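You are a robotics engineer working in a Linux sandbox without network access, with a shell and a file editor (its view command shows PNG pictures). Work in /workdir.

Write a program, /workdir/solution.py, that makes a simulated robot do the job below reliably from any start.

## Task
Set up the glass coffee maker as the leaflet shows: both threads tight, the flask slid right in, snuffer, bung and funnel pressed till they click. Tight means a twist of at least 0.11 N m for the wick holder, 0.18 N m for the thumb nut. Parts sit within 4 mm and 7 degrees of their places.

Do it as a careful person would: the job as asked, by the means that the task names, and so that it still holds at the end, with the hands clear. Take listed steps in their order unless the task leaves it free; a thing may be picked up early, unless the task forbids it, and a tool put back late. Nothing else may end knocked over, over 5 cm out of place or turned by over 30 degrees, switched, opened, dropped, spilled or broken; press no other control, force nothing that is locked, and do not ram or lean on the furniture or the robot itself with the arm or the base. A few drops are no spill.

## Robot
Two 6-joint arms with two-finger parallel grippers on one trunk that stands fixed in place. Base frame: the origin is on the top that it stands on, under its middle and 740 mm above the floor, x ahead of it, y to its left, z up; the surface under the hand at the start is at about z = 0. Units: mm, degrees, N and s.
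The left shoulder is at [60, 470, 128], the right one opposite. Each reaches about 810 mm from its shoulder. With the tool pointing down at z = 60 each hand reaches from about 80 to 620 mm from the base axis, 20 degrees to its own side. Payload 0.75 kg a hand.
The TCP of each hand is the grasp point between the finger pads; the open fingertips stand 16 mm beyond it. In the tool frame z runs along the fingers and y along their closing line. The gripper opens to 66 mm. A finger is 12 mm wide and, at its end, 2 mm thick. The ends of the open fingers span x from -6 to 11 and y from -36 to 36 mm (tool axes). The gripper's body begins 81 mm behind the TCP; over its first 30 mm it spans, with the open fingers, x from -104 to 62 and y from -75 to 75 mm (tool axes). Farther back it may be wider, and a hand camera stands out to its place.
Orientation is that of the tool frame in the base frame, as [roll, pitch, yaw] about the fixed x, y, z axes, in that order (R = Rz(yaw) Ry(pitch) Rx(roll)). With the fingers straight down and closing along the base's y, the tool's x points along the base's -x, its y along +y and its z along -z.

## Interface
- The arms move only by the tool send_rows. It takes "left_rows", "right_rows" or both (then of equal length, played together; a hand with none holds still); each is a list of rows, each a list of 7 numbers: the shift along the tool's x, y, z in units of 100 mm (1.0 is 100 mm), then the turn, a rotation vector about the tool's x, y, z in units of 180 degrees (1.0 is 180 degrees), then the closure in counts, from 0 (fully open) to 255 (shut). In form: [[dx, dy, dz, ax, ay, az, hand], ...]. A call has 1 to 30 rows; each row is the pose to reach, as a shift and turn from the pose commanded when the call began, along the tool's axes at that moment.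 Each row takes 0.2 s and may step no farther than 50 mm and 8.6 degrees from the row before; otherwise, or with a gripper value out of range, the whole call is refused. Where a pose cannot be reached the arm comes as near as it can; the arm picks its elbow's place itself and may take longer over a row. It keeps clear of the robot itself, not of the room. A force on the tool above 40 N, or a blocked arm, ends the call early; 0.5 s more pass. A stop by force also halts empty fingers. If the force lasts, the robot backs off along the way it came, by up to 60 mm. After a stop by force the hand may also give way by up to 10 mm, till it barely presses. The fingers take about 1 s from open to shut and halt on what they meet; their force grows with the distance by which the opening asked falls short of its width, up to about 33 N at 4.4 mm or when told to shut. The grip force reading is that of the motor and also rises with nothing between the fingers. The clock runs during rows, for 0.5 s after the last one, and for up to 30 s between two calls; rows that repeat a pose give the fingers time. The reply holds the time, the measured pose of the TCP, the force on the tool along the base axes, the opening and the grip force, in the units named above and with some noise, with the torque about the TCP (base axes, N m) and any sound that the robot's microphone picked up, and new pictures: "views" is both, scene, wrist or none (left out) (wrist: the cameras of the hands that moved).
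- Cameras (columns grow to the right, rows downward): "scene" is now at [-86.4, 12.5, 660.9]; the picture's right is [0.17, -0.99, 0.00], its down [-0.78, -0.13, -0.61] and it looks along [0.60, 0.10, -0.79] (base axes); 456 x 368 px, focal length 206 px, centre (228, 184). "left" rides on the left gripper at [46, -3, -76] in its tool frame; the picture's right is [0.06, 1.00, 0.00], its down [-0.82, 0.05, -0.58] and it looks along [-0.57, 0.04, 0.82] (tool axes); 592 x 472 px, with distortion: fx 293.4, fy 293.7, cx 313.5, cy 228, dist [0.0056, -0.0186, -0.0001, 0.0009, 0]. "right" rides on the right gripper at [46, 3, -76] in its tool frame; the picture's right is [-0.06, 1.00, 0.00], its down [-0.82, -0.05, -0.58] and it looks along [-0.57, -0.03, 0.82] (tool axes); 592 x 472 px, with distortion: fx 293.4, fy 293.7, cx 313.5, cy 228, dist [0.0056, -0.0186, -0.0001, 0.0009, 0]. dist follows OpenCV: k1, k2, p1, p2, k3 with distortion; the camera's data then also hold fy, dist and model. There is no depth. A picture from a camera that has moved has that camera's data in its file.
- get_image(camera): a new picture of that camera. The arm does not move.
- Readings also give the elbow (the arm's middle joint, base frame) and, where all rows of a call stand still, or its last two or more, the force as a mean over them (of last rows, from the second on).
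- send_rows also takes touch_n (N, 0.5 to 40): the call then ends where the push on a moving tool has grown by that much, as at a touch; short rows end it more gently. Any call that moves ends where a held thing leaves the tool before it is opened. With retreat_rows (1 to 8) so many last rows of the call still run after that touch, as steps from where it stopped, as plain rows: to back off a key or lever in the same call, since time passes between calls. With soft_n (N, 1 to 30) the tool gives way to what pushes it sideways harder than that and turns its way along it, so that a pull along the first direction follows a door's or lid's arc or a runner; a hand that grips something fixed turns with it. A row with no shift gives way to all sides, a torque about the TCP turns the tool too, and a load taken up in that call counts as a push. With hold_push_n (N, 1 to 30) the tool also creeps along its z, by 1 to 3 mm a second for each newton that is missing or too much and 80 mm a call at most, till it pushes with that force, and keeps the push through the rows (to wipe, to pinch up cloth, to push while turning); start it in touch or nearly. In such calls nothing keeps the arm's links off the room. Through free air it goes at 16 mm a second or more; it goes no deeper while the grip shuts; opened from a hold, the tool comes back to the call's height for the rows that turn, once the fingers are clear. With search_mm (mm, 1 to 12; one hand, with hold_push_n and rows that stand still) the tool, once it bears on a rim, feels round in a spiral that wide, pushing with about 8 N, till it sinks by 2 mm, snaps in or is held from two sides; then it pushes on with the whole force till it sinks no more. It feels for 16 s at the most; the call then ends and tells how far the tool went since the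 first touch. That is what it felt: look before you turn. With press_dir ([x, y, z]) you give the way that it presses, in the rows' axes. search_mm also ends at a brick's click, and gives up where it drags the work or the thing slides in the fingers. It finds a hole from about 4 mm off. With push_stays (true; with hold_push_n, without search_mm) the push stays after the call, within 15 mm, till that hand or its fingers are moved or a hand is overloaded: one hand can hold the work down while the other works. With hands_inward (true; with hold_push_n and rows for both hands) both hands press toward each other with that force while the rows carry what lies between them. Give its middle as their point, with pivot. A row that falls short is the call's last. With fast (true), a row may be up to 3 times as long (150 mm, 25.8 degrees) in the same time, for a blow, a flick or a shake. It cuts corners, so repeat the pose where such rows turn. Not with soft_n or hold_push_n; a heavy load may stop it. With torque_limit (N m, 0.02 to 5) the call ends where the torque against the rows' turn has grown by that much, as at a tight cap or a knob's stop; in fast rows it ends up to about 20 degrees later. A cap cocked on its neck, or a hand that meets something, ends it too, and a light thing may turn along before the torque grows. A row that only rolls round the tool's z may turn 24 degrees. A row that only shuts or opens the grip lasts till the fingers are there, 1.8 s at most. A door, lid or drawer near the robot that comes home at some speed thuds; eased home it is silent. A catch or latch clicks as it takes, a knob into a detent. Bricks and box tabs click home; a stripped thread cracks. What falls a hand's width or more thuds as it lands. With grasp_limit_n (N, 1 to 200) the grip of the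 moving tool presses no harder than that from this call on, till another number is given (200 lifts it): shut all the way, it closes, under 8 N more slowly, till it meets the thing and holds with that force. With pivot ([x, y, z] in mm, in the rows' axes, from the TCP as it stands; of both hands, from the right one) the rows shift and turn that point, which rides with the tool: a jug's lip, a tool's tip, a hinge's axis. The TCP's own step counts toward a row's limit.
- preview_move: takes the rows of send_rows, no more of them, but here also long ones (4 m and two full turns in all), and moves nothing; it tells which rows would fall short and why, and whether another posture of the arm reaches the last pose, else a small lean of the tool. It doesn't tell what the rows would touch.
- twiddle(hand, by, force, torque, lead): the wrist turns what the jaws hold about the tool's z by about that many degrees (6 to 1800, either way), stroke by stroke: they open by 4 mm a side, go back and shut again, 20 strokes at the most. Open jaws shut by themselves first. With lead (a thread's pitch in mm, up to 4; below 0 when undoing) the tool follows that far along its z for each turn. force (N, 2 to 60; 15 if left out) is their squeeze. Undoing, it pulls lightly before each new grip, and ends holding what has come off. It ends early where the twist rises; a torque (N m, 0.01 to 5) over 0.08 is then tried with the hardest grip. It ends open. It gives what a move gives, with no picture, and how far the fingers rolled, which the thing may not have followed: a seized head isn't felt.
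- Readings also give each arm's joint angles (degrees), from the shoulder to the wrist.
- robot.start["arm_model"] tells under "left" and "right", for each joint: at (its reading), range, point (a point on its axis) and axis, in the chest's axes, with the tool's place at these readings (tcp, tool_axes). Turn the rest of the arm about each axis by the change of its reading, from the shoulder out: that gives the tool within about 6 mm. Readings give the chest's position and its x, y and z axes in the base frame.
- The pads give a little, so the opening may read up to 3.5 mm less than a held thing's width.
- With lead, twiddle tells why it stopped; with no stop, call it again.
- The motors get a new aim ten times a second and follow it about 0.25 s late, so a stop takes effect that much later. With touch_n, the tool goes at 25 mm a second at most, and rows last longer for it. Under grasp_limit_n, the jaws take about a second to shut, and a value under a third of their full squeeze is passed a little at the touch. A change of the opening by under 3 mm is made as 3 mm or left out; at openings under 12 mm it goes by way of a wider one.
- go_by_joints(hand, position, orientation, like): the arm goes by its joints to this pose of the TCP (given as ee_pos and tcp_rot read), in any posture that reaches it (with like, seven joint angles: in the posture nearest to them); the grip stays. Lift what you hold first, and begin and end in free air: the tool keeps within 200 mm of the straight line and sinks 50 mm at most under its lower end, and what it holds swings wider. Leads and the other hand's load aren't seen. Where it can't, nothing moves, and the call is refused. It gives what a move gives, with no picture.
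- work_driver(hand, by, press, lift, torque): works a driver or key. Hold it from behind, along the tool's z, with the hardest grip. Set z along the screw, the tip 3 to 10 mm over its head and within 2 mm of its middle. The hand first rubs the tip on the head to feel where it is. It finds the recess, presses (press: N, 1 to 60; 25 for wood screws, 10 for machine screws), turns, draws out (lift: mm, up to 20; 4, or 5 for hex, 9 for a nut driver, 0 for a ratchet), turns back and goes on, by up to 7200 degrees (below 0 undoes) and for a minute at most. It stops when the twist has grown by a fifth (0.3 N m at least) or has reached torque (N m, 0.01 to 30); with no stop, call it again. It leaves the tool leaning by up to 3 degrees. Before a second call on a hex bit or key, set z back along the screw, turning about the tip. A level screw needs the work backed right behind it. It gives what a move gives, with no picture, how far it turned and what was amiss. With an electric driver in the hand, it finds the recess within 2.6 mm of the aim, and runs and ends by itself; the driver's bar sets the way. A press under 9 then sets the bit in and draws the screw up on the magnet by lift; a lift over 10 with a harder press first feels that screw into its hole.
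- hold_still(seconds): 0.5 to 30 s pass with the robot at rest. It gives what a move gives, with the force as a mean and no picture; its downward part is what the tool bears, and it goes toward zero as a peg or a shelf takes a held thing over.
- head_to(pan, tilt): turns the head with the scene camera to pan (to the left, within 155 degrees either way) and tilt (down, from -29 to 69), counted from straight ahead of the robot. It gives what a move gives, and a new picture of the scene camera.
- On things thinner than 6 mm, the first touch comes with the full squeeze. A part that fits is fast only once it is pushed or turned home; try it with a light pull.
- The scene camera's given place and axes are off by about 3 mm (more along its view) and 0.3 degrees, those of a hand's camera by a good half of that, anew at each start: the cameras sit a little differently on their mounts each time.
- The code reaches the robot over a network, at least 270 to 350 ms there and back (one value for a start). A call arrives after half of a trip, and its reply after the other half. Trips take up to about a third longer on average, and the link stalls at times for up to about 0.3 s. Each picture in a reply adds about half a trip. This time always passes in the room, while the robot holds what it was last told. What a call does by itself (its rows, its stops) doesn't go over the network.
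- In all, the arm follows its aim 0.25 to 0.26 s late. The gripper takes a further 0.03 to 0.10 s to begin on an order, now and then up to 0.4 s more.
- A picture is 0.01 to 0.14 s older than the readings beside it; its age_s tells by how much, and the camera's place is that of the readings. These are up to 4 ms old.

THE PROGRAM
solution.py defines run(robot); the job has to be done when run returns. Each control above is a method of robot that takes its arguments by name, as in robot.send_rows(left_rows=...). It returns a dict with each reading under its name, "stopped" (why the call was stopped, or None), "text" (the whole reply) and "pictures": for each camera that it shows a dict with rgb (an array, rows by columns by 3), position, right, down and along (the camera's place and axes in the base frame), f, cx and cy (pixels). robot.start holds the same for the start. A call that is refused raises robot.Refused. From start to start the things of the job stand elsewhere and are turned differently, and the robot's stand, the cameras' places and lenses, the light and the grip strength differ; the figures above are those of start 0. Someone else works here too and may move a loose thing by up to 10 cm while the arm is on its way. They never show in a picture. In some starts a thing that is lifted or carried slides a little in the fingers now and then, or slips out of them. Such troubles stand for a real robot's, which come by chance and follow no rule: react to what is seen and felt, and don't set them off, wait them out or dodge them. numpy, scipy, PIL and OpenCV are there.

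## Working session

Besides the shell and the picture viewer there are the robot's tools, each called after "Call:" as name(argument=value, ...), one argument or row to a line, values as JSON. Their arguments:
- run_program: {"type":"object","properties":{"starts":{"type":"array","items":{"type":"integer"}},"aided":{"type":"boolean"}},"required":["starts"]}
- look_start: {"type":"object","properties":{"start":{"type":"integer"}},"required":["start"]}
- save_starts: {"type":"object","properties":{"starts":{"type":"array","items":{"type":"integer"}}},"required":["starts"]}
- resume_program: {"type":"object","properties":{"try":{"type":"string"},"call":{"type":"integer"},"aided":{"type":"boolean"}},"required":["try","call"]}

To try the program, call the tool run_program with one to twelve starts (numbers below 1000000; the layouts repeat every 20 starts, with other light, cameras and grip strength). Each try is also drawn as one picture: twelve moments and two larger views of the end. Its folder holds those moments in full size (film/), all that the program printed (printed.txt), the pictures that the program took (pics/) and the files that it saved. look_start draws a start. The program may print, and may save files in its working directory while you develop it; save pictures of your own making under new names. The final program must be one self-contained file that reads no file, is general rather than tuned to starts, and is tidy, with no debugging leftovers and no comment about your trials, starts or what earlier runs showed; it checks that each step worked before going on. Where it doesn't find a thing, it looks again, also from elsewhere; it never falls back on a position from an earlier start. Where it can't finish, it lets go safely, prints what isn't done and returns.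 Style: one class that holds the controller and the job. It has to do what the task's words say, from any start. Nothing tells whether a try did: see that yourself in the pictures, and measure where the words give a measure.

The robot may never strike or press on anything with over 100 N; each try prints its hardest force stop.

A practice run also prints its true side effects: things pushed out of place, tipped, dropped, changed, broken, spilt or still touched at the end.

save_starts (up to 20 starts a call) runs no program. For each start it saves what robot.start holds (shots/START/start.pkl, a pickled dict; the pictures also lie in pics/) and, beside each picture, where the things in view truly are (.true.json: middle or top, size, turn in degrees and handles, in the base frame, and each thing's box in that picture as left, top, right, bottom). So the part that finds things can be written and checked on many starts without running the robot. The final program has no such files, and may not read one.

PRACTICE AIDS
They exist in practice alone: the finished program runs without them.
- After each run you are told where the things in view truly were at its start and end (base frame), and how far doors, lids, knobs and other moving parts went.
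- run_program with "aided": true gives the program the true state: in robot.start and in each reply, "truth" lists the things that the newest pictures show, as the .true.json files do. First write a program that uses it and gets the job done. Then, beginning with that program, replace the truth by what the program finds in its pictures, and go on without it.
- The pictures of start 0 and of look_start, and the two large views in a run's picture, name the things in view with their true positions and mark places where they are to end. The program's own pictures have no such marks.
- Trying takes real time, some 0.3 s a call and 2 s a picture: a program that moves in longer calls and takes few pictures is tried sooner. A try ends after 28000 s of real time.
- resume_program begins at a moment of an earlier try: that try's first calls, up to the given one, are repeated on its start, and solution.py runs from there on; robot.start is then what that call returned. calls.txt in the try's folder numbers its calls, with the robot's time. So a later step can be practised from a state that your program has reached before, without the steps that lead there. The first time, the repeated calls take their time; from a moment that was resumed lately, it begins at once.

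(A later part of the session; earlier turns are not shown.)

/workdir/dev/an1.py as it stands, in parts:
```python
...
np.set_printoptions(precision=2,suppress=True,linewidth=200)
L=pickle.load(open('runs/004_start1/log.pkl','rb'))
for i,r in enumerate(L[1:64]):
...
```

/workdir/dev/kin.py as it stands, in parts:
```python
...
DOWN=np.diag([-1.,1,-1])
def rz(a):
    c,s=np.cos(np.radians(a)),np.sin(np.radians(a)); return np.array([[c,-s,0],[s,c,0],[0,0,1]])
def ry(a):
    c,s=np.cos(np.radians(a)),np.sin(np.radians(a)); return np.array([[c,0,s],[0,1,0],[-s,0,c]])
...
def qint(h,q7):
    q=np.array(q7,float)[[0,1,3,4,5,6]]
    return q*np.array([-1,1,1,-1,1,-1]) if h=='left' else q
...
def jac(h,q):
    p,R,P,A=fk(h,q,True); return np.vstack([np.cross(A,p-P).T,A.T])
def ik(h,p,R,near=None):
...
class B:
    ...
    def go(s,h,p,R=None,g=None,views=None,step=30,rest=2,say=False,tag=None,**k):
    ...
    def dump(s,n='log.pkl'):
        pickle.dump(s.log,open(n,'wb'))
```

View /workdir/pics/a.png

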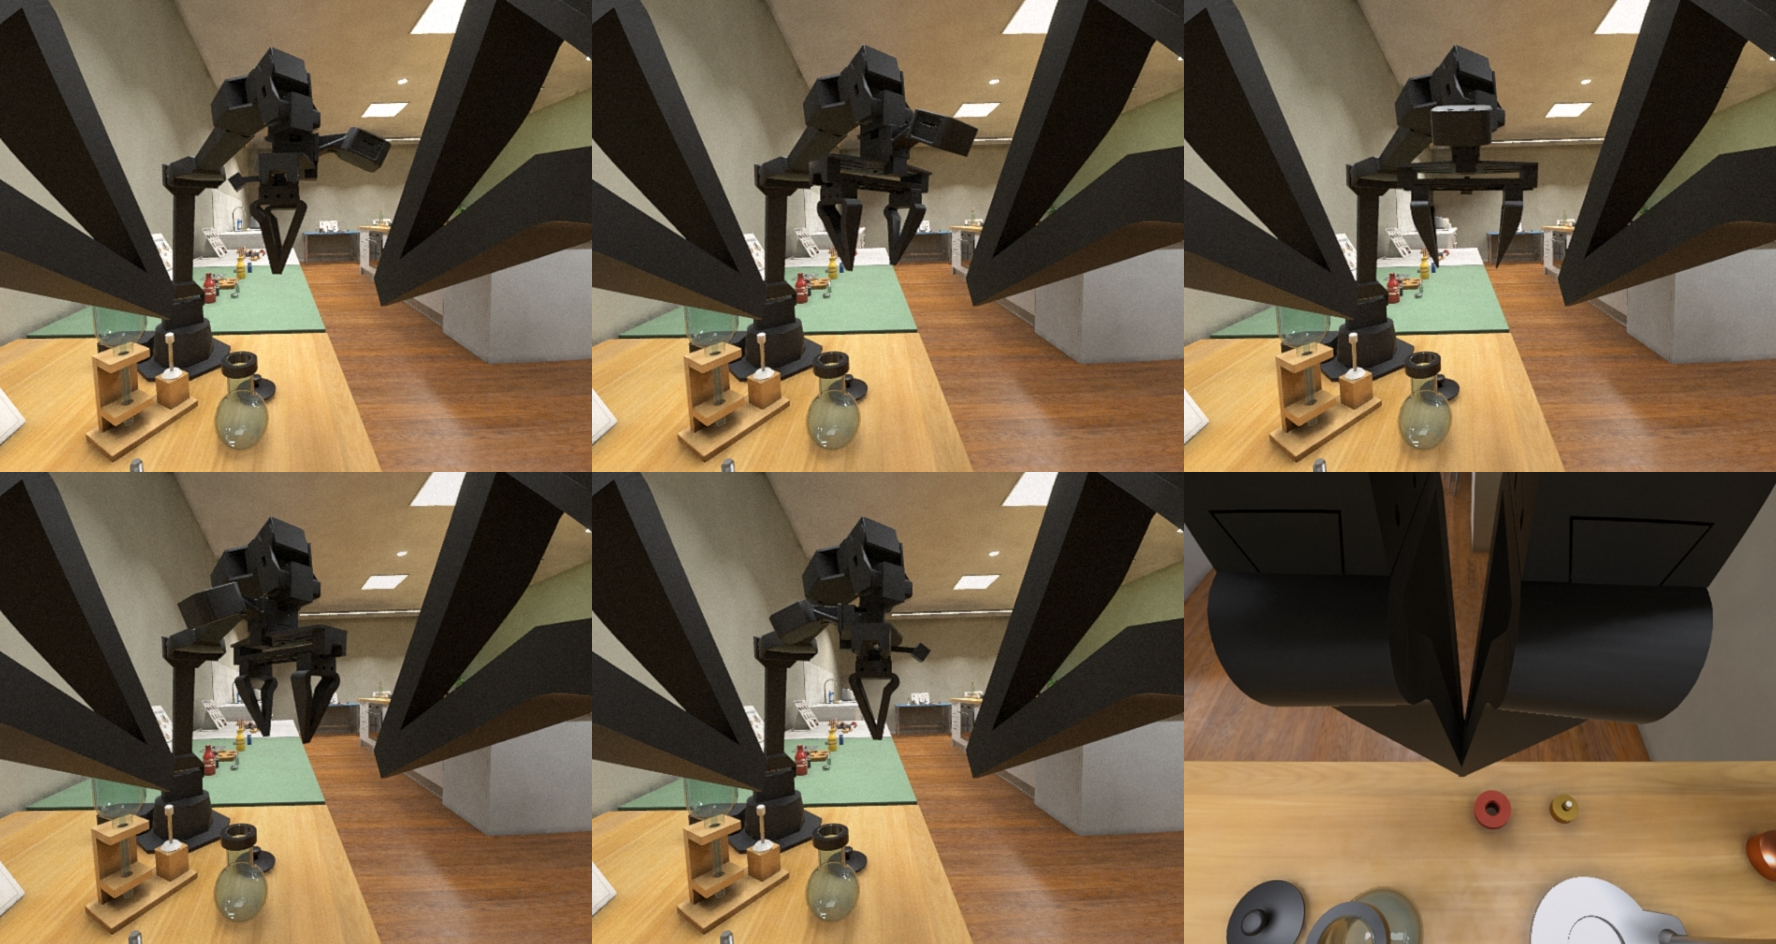

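```bash
cd /workdir
cat dev/kin.py > solution.py; cat >> solution.py <<'E'
def run(robot):
    b=B(robot)
    T={}
    for t in robot.start['truth']: T[t['name']]=np.array(t['centre'])
    def view(h,c,psi,th,off,tag):
        R=rz(psi)@ry(-th)@DOWN; p=np.array(c,float)-R@np.array(off,float)
        if ik(h,p,R) is None: print('no ik',tag); return
        b.go(h,p+[0,0,6],R,views='wrist',tag=tag,step=20,rest=3)
    def up(h,z):
        p,R=b.cmd[h]; b.go(h,[p[0],p[1],z],R)
    b.go('left',[300,250,330],rz(-40)@DOWN)
    h='right'
    for n,psi in (('spirit burner',30),('snuffer cap',-30),('thumb nut',-75),('flask bracket',150)):
        c=T[n]
        view(h,c,psi,0,[0,0,150],None)
        view(h,c,psi,-15,[10,0,50],n)
        view(h,c,psi,10,[10,0,40],n)
        view(h,c,psi,45,[-3,0,32],n)
        view(h,c,psi,10,[0,0,150],None)
    up(h,280)
    s=T['coffee maker stand']; post=np.array([226,-74,0.])
    view(h,post+[0,0,195],70,-10,[10,0,45],'post')
    view(h,post+[0,0,195],70,20,[10,0,45],'post')
    view(h,post+[0,0,190],70,50,[-15,0,25],'post')
    view(h,post+[0,0,190],115,50,[-15,0,25],'post')
    view(h,post+[0,0,190],115,50,[-15,0,95],None)
    view(h,post+[0,0,100],115,30,[-40,0,130],'stand')
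    view(h,post+[0,0,195],70,0,[0,0,100],None)
    b.go(h,[300,-300,300],rz(40)@DOWN)
    h='left'
    b.go(h,[350,60,330],rz(-90)@DOWN)
    for n,psi in (('wick holder',-150),('rubber bung',-130)):
        c=T[n]
        view(h,c,psi,0,[0,0,230],None)
        view(h,c,psi,10,[10,0,40],n)
        view(h,c,psi,45,[-3,0,32],n)
        view(h,c,psi,10,[0,0,230],None)
    view(h,[220,3,10],-90,0,[0,0,230],None)
    view(h,[220,3,10],-90,0,[10,0,140],'stand')
    view(h,[220,3,10],-90,0,[0,0,260],None)
    c=T['coffee flask']
    view(h,c+[0,0,55],-90,0,[10,0,130],None)
    view(h,c+[0,0,55],-90,0,[10,0,50],'flask')
    view(h,c+[0,0,55],-90,0,[10,0,130],None)
    view(h,c+[0,0,55],-150,30,[10,0,130],None)
    view(h,c+[0,0,10],-150,45,[-10,0,80],'flask')
    view(h,c+[0,0,55],-150,30,[10,0,130],None)
    c=T['funnel lid']
    view(h,c,-130,0,[10,0,200],None)
    view(h,c,-130,0,[10,0,70],'lid')
    view(h,c,-150,45,[0,0,60],'lid')
    view(h,c,-130,0,[10,0,280],None)
    c=T['glass funnel']
    view(h,c+[0,0,100],-150,20,[10,0,100],'funnel')
    view(h,c+[0,0,60],-170,45,[-20,0,100],'funnel')
    view(h,c+[0,0,0],-170,40,[0,0,130],'funnel')
    b.dump()
E
```

```text
(no output)
```

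Call:
run_program(
  starts=[1],
  aided=true,
)

```text
start 1: the program ran to its end; ended at 144 s after 53 calls; force stops 0; side effects: none; picture: runs/005_start1/film.png
truly, at the start (base frame, mm): coffee maker stand middle [221.0, -12.0, 104.0], turned 94.0 degrees; spirit burner middle [297.0, -221.0, 18.0], turned 106.0 degrees; flask bracket middle [101.0, -177.0, 10.0], turned 104.0 degrees; coffee flask middle [233.0, 204.0, 63.0], turned 69.0 degrees; filter rod middle [100.0, 288.0, 75.0], turned 57.0 degrees; funnel lid middle [243.0, 323.0, 17.0], turned 119.0 degrees; wick holder middle [354.0, 8.0, 14.0], turned 67.0 degrees; snuffer cap middle [257.0, -321.0, 9.0], turned 61.0 degrees; thumb nut middle [168.0, -379.0, 12.0], turned 70.0 degrees; rubber bung middle [351.0, 95.0, 12.0], turned 110.0 degrees; glass funnel middle [56.0, 221.0, 127.0], turned 57.0 degrees; funnel holder middle [70.0, 248.0, 65.0], turned 57.0 degrees
truly, at the end (base frame, mm): coffee maker stand middle [221.0, -12.0, 104.0], turned 94.0 degrees; spirit burner middle [297.0, -221.0, 18.0], turned 106.0 degrees; flask bracket middle [101.0, -177.0, 10.0], turned 104.0 degrees; coffee flask middle [233.0, 204.0, 63.0], turned 69.0 degrees; filter rod middle [100.0, 288.0, 75.0], turned 57.0 degrees; funnel lid middle [243.0, 323.0, 17.0], turned 119.0 degrees; wick holder middle [354.0, 8.0, 14.0], turned 67.0 degrees; snuffer cap middle [257.0, -321.0, 9.0], turned 61.0 degrees; thumb nut middle [168.0, -379.0, 12.0], turned 70.0 degrees; rubber bung middle [351.0, 95.0, 12.0], turned 110.0 degrees; glass funnel middle [56.0, 221.0, 127.0], turned 57.0 degrees; funnel holder middle [70.0, 248.0, 65.0], turned 57.0 degrees; leaflet middle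 [-205.0, 25.0, 133.0], turned 96.0 degrees
4 13.2  0.3] F [1.2, -1.0, 0.6] None ["right hand out of reach, approached as far as the arm can: row 1 (row 1: the arm would meet the robot's body; short by 7.0 mm and 7.0 degrees)"]
right to [ 101. -177.  166.] err [  65.3 -231.8  119.9] [52.2  0.3 32.3] F [-0.2, -0.6, -3.5] None ['right hand out of reach, approached as far as the arm can: row 16 (row 16: joint 5 at its end (1 is at the shoulder); short by 10.0 mm and 7.0 degrees)']
right to [ 123.6 -190.   280. ] err [  68.6 -218.2    7.5] [52.   0.5 32.6] F [-1.5, 1.7, -2.5] None ['right hand out of reach, approached as far as the arm can: row 1 (row 1: joint 5 at its end (1 is at the shoulder); short by 19.0 mm and 0.0 degrees)']
right to [232.  -57.4 243.6] err [ -35.9 -339.3   52.9] [ 65.  -22.6 103. ] F [-0.4, -0.6, -2.1] None ['right hand out of reach, approached as far as the arm can: row 2 (row 2: joint 5, 6 at its end (1 is at the shoulder); short by 11.0 mm and 5.0 degrees)']
right to [223.9 -79.6 246.7] err [ -23.8 -314.4   48.2] [ 40.8 -36.6  96.8] F [-3.7, 0.4, -2.6] None ['right hand out of reach, approached as far as the arm can: row 2 (row 2: joint 5, 6 at its end (1 is at the shoulder); short by 4.0 mm and 6.0 degrees)']
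right to [ 216.2 -101.1  200.6] err [ -11.7 -283.7   85.7] [ 17.9 -47.8  88.4] F [-2.2, -0.6, -2.2] None ['right hand out of reach, approached as far as the arm can: row 2 (row 2: joint 5, 6 at its end (1 is at the shoulder); short by 7.0 mm and 6.0 degrees)']
right to [ 260.8 -148.7  245.6] err [ -46.6 -226.4   84.3] [ 18.  -47.1  88.7] F [-2.7, 0.4, -3.5] None ['right hand out of reach, approached as far as the arm can: row 3 (row 3: joint 5 at its end (1 is at the shoulder); short by 17.0 mm and 0.0 degrees)']
right to [226. -74. 301.] err [ -65.5 -338.5   20.8] [ 18.7 -44.6 101.5] F [1.4, 0.2, 1.4] None ['right hand out of reach, approached as far as the arm can: row 7 (row 7: joint 5 at its end (1 is at the shoulder); short by 15.0 mm and 5.0 degrees)']
right to [ 300. -300.  300.] err [-111.9  -99.3   36.3] [  9.9 -52.  124.5] F [-1.7, -0.2, -2.8] None ['right hand out of reach, approached as far as the arm can: row 2 (row 2: joint 6 at its end (1 is at the shoulder); short by 23.0 mm and 3.0 degrees)']
left to [350.  60. 330.] err [-14.   57.    1.1] [-0.   0.  15.2] F [-4.1, 5.3, -3.3] None ['left hand out of reach, approached as far as the arm can: row 6 (row 6: joint 5 at its end (1 is at the shoulder); short by 8.0 mm and 2.0 degrees)']
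no ik None
no ik None
```

```bash
cd /workdir; cat > dev/show.py <<'E'
import sys,pickle,cv2,numpy as np
def mosaic(ims,n,out='pics/a.png'):
    H=max(i.shape[0] for i in ims); W=max(i.shape[1] for i in ims)
    ims=[cv2.copyMakeBorder(np.ascontiguousarray(i),0,H-i.shape[0],0,W-i.shape[1],0) for i in ims]
    ims+=[np.zeros_like(ims[0])]*(-len(ims)%n)
    cv2.imwrite(out,np.vstack([np.hstack(ims[k:k+n]) for k in range(0,len(ims),n)]))
if __name__=='__main__':
    L=pickle.load(open(sys.argv[1]+'/log.pkl','rb')); ims=[]
    for i,r in enumerate(L):
        if r.get('tag') and r['pictures']:
            for c,p in r['pictures'].items():
                im=np.ascontiguousarray(p['rgb'][::-1,::-1,::-1]); cv2.putText(im,f"{i} {r['tag']}",(150,460),0,0.7,(0,255,255),2); ims.append(im[150:,100:460])
    print(len(ims)); mosaic(ims,6)
E
python3 dev/show.py runs/005_start1
```

```text
29
```

View /workdir/pics/a.png

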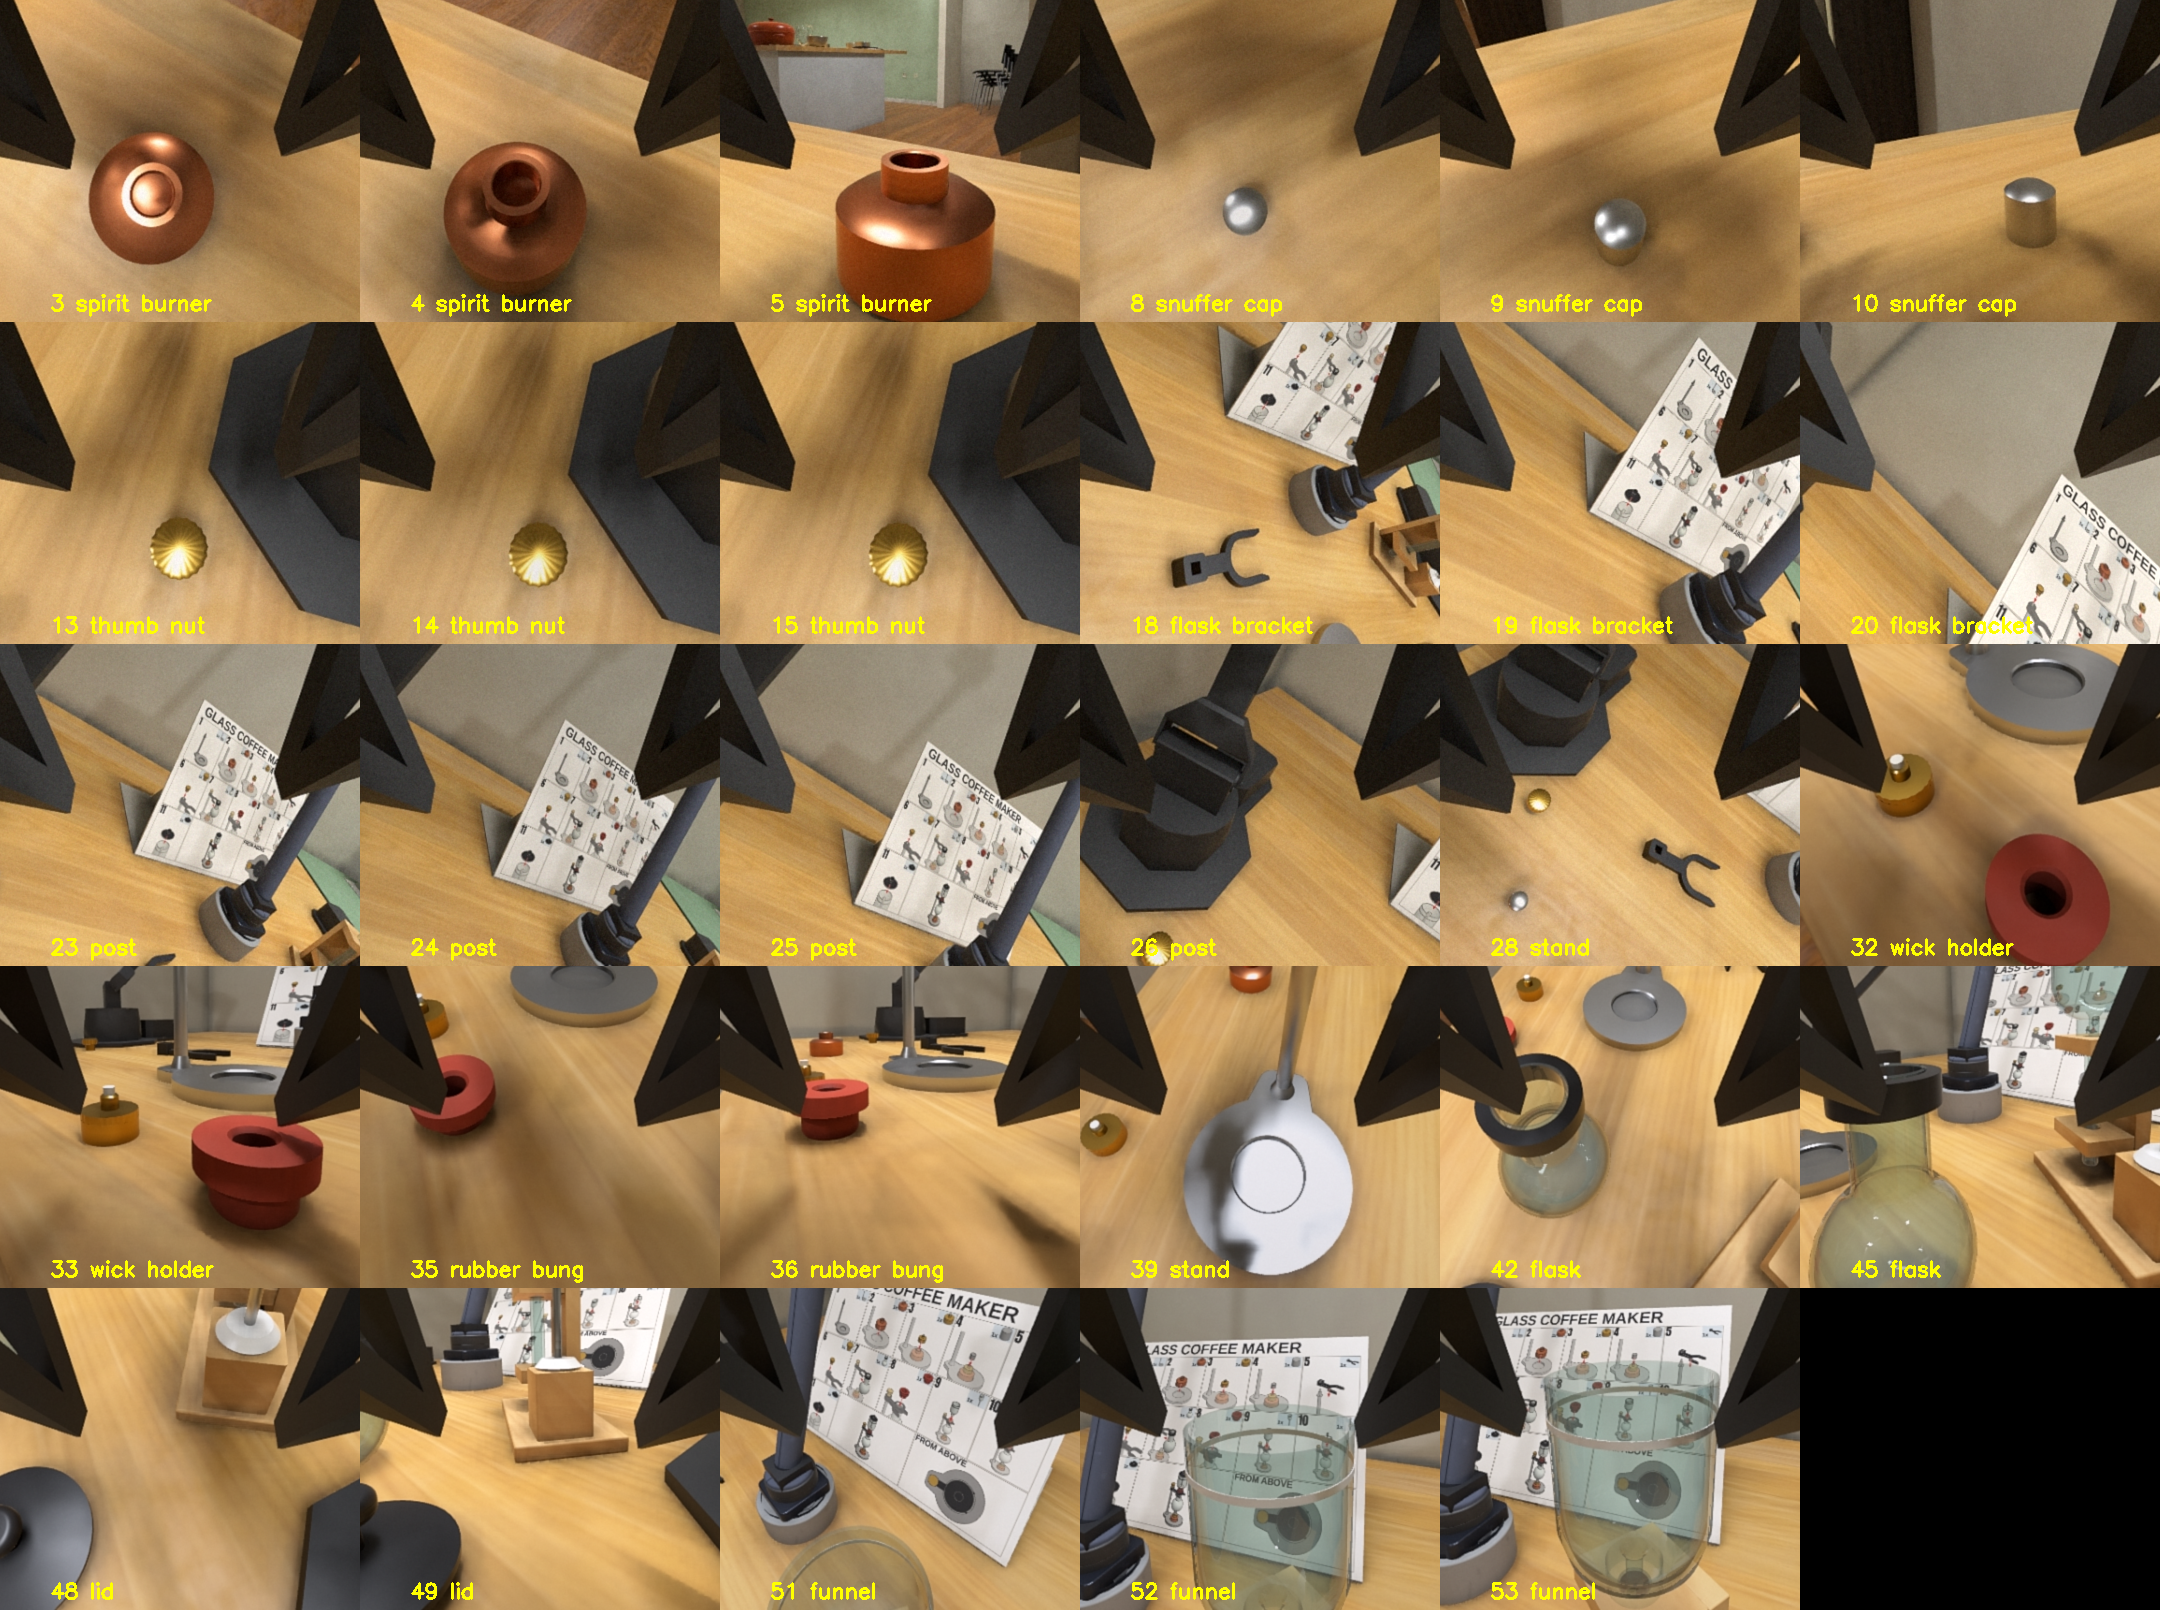

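```bash
cd /workdir
cat > dev/an2.py <<'E'
import sys; sys.path.insert(0,'dev')
from kin import *; from show import mosaic
L=pickle.load(open('runs/005_start1/log.pkl','rb'))
ims=[]
for i in (5,10,33,39,45,53):
    r=L[i]; (c,p),=r['pictures'].items(); im=np.ascontiguousarray(p['rgb'][:,:,::-1])
    for t in r['truth']:
        if 'box' in t: cv2.rectangle(im,tuple(t['box'][:2]),tuple(t['box'][2:]),(255,0,255),1)
    ims.append(im[::-1,::-1])
print(L[5]['truth'][:3])
mosaic(ims,3)
E
python3 dev/an2.py; ls runs/005_start1/pics | head
```

```text
[{'name': 'coffee maker stand', 'centre': [221.0, -12.0, 104.0], 'size': [154.0, 124.0, 207.0], 'yaw': 94.0, 'tilt': 0, 'foot_top_z': [0.0, 207.0]}, {'name': 'spirit burner', 'centre': [297.0, -221.0, 18.0], 'size': [52.0, 52.0, 36.0], 'yaw': 106.0, 'tilt': 0, 'foot_top_z': [0.0, 36.0]}, {'name': 'flask bracket', 'centre': [101.0, -177.0, 10.0], 'size': [116.0, 56.0, 20.0], 'yaw': 104.0, 'tilt': 0, 'foot_top_z': [0.0, 20.0]}]
000_left.json
000_left.png
000_right.json
000_right.png
000_scene.json
000_scene.png
002_right.json
002_right.png
004_right.json
004_right.png
```

View /workdir/pics/a.png

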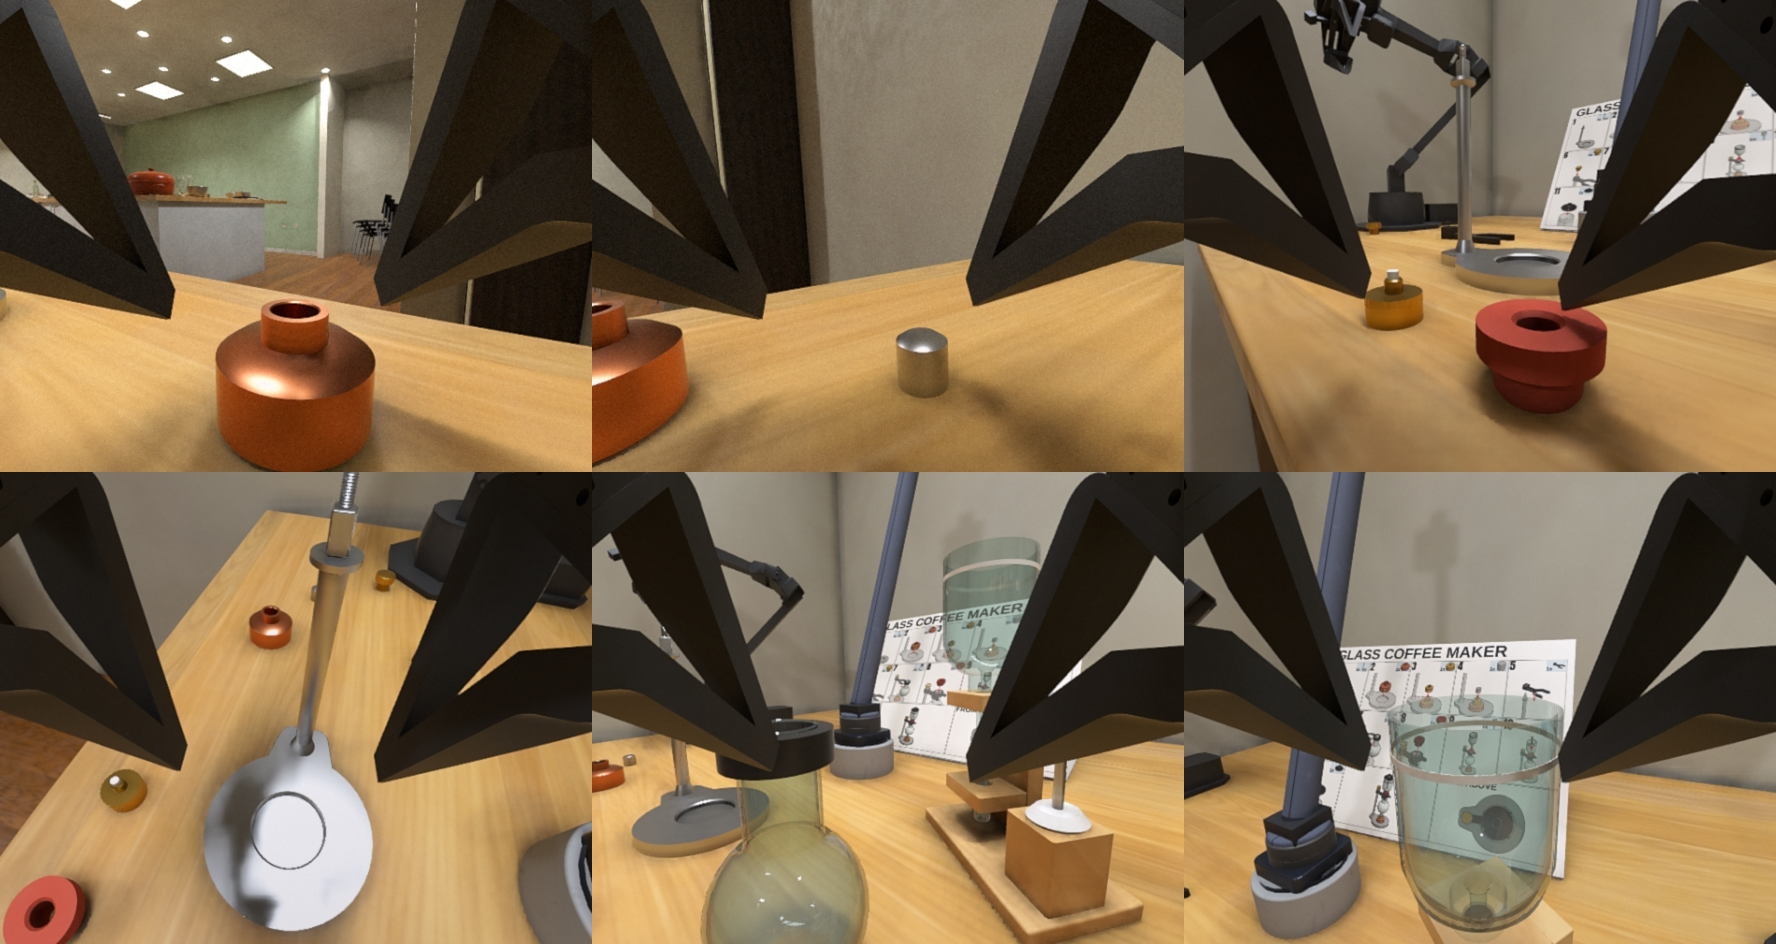

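```bash
cd /workdir; cat > dev/an3.py <<'E'
import sys; sys.path.insert(0,'dev')
from kin import *
np.set_printoptions(precision=3,suppress=True,linewidth=200)
L=pickle.load(open('runs/004_start1/log.pkl','rb'))
for hh in ('left','right'):
  X=[];Y=[];Q=[]
  for i,r in enumerate(L[1:]):
    if r.get('hand')!=hh: continue
    h=hh; p,R=r['cmd'][h]
    pm=np.array(r[h+'_ee_pos']); Rm=Rot.from_euler('xyz',r[h+'_tcp_rot'],degrees=True).as_matrix()
    q=qint(h,r[h+'_joint angles']); qc=ik(h,p,R,q); qm=ik(h,pm,Rm,q)
    J=jac(h,qm); W=np.r_[np.array(r[h+'_force'])/1000,r[h+'_torque']]
    X.append(J.T@W); Y.append(qm-qc); Q.append(q)
  X=np.array(X);Y=np.array(Y)
  for j in range(6):
    A=np.c_[X[:,j],np.ones(len(X))]; c=np.linalg.lstsq(A,Y[:,j],rcond=None)[0]
    print(hh,j,c,np.std(A@c-Y[:,j]).round(3),'range',np.percentile(Y[:,j],[10,90]),np.percentile(X[:,j],[10,90]))
# sag in other postures
L=pickle.load(open('runs/005_start1/log.pkl','rb'))
print([l for l in L[31]['text'].split('\n') if 'reach' in l])
E
python3 dev/an3.py; grep -c . runs/005_start1/printed.txt; head -5 runs/005_start1/printed.txt | cut -c1-330
```

```text
left 0 [0.628 0.   ] 0.234 range [-0.335  0.341] [-0.288  0.239]
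left 1 [-0.818  0.892] 0.393 range [0.166 1.376] [-0.321  0.562]
left 2 [0.306 0.615] 0.213 range [0.135 1.176] [-1.464  1.614]
left 3 [-0.007  0.025] 0.044 range [-0.016  0.076] [-0.156  0.132]
left 4 [-0.085 -0.071] 0.144 range [-0.262  0.118] [-0.994  0.89 ]
left 5 [4.698 0.2  ] 0.146 range [-0.145  0.589] [-0.07  0.07]
right 0 [ 0.936 -0.07 ] 0.235 range [-0.449  0.377] [-0.287  0.276]
right 1 [-1.009  0.862] 0.322 range [0.154 1.225] [-0.244  0.542]
right 2 [0.365 0.526] 0.127 range [-0.055  1.163] [-1.522  1.607]
right 3 [0.118 0.052] 0.087 range [0.015 0.099] [-0.197  0.203]
right 4 [-0.088 -0.028] 0.072 range [-0.144  0.107] [-0.919  0.811]
right 5 [ 4.687 -0.182] 0.154 range [-0.542  0.145] [-0.07  0.06]
['left hand out of reach, approached as far as the arm can: row 6 (row 6: joint 5 at its end (1 is at the shoulder); short by 8.0 mm and 2.0 degrees)']
14
right to [ 173.8 -400.8   63.7] err [-0.9  9.5 39. ] [-4.5 -2.2 -0. ] F [-0.1, 1.0, 1.7] None ["right hand out of reach, approached as far as the arm can: row 5 (row 5: the arm would meet the robot's body; short by 20.0 mm and 3.0 degrees)"]
right to [ 168.8 -381.8   59.1] err [ 2.9 -9.1 41.4] [17.6  4.1  0.1] F [0.4, -1.5, 0.9] None ["right hand out of reach, approached as far as the arm can: row 1 (row 1: the arm would meet the robot's body; short by 3.0 mm and 4.0 degrees)"]
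right to [ 161.6 -355.1   38.5] err [ 10.2 -35.9  62. ] [51.4 13.2  0.3] F [1.2, -1.0, 0.6] None ["right hand out of reach, approached as far as the arm can: row 1 (row 1: the arm would meet the robot's body; short by 7.0 mm and 7.0 degrees)"]
right to [ 101. -177.  166.] err [  65.3 -231.8  119.9] [52.2  0.3 32.3] F [-0.2, -0.6, -3.5] None ['right hand out of reach, approached as far as the arm can: row 16 (row 16: joint 5 at its end (1 is at the shoulder); short by 10.0 mm and 7.0 degrees)']
right to [ 123.6 -190.   280. ] err [  68.6 -218.2    7.5] [52.   0.5 32.6] F [-1.5, 1.7, -2.5] None ['right hand out of reach, approached as far as the arm can: row 1 (row 1: joint 5 at its end (1 is at the shoulder); short by 19.0 mm and 0.0 degrees)']
```

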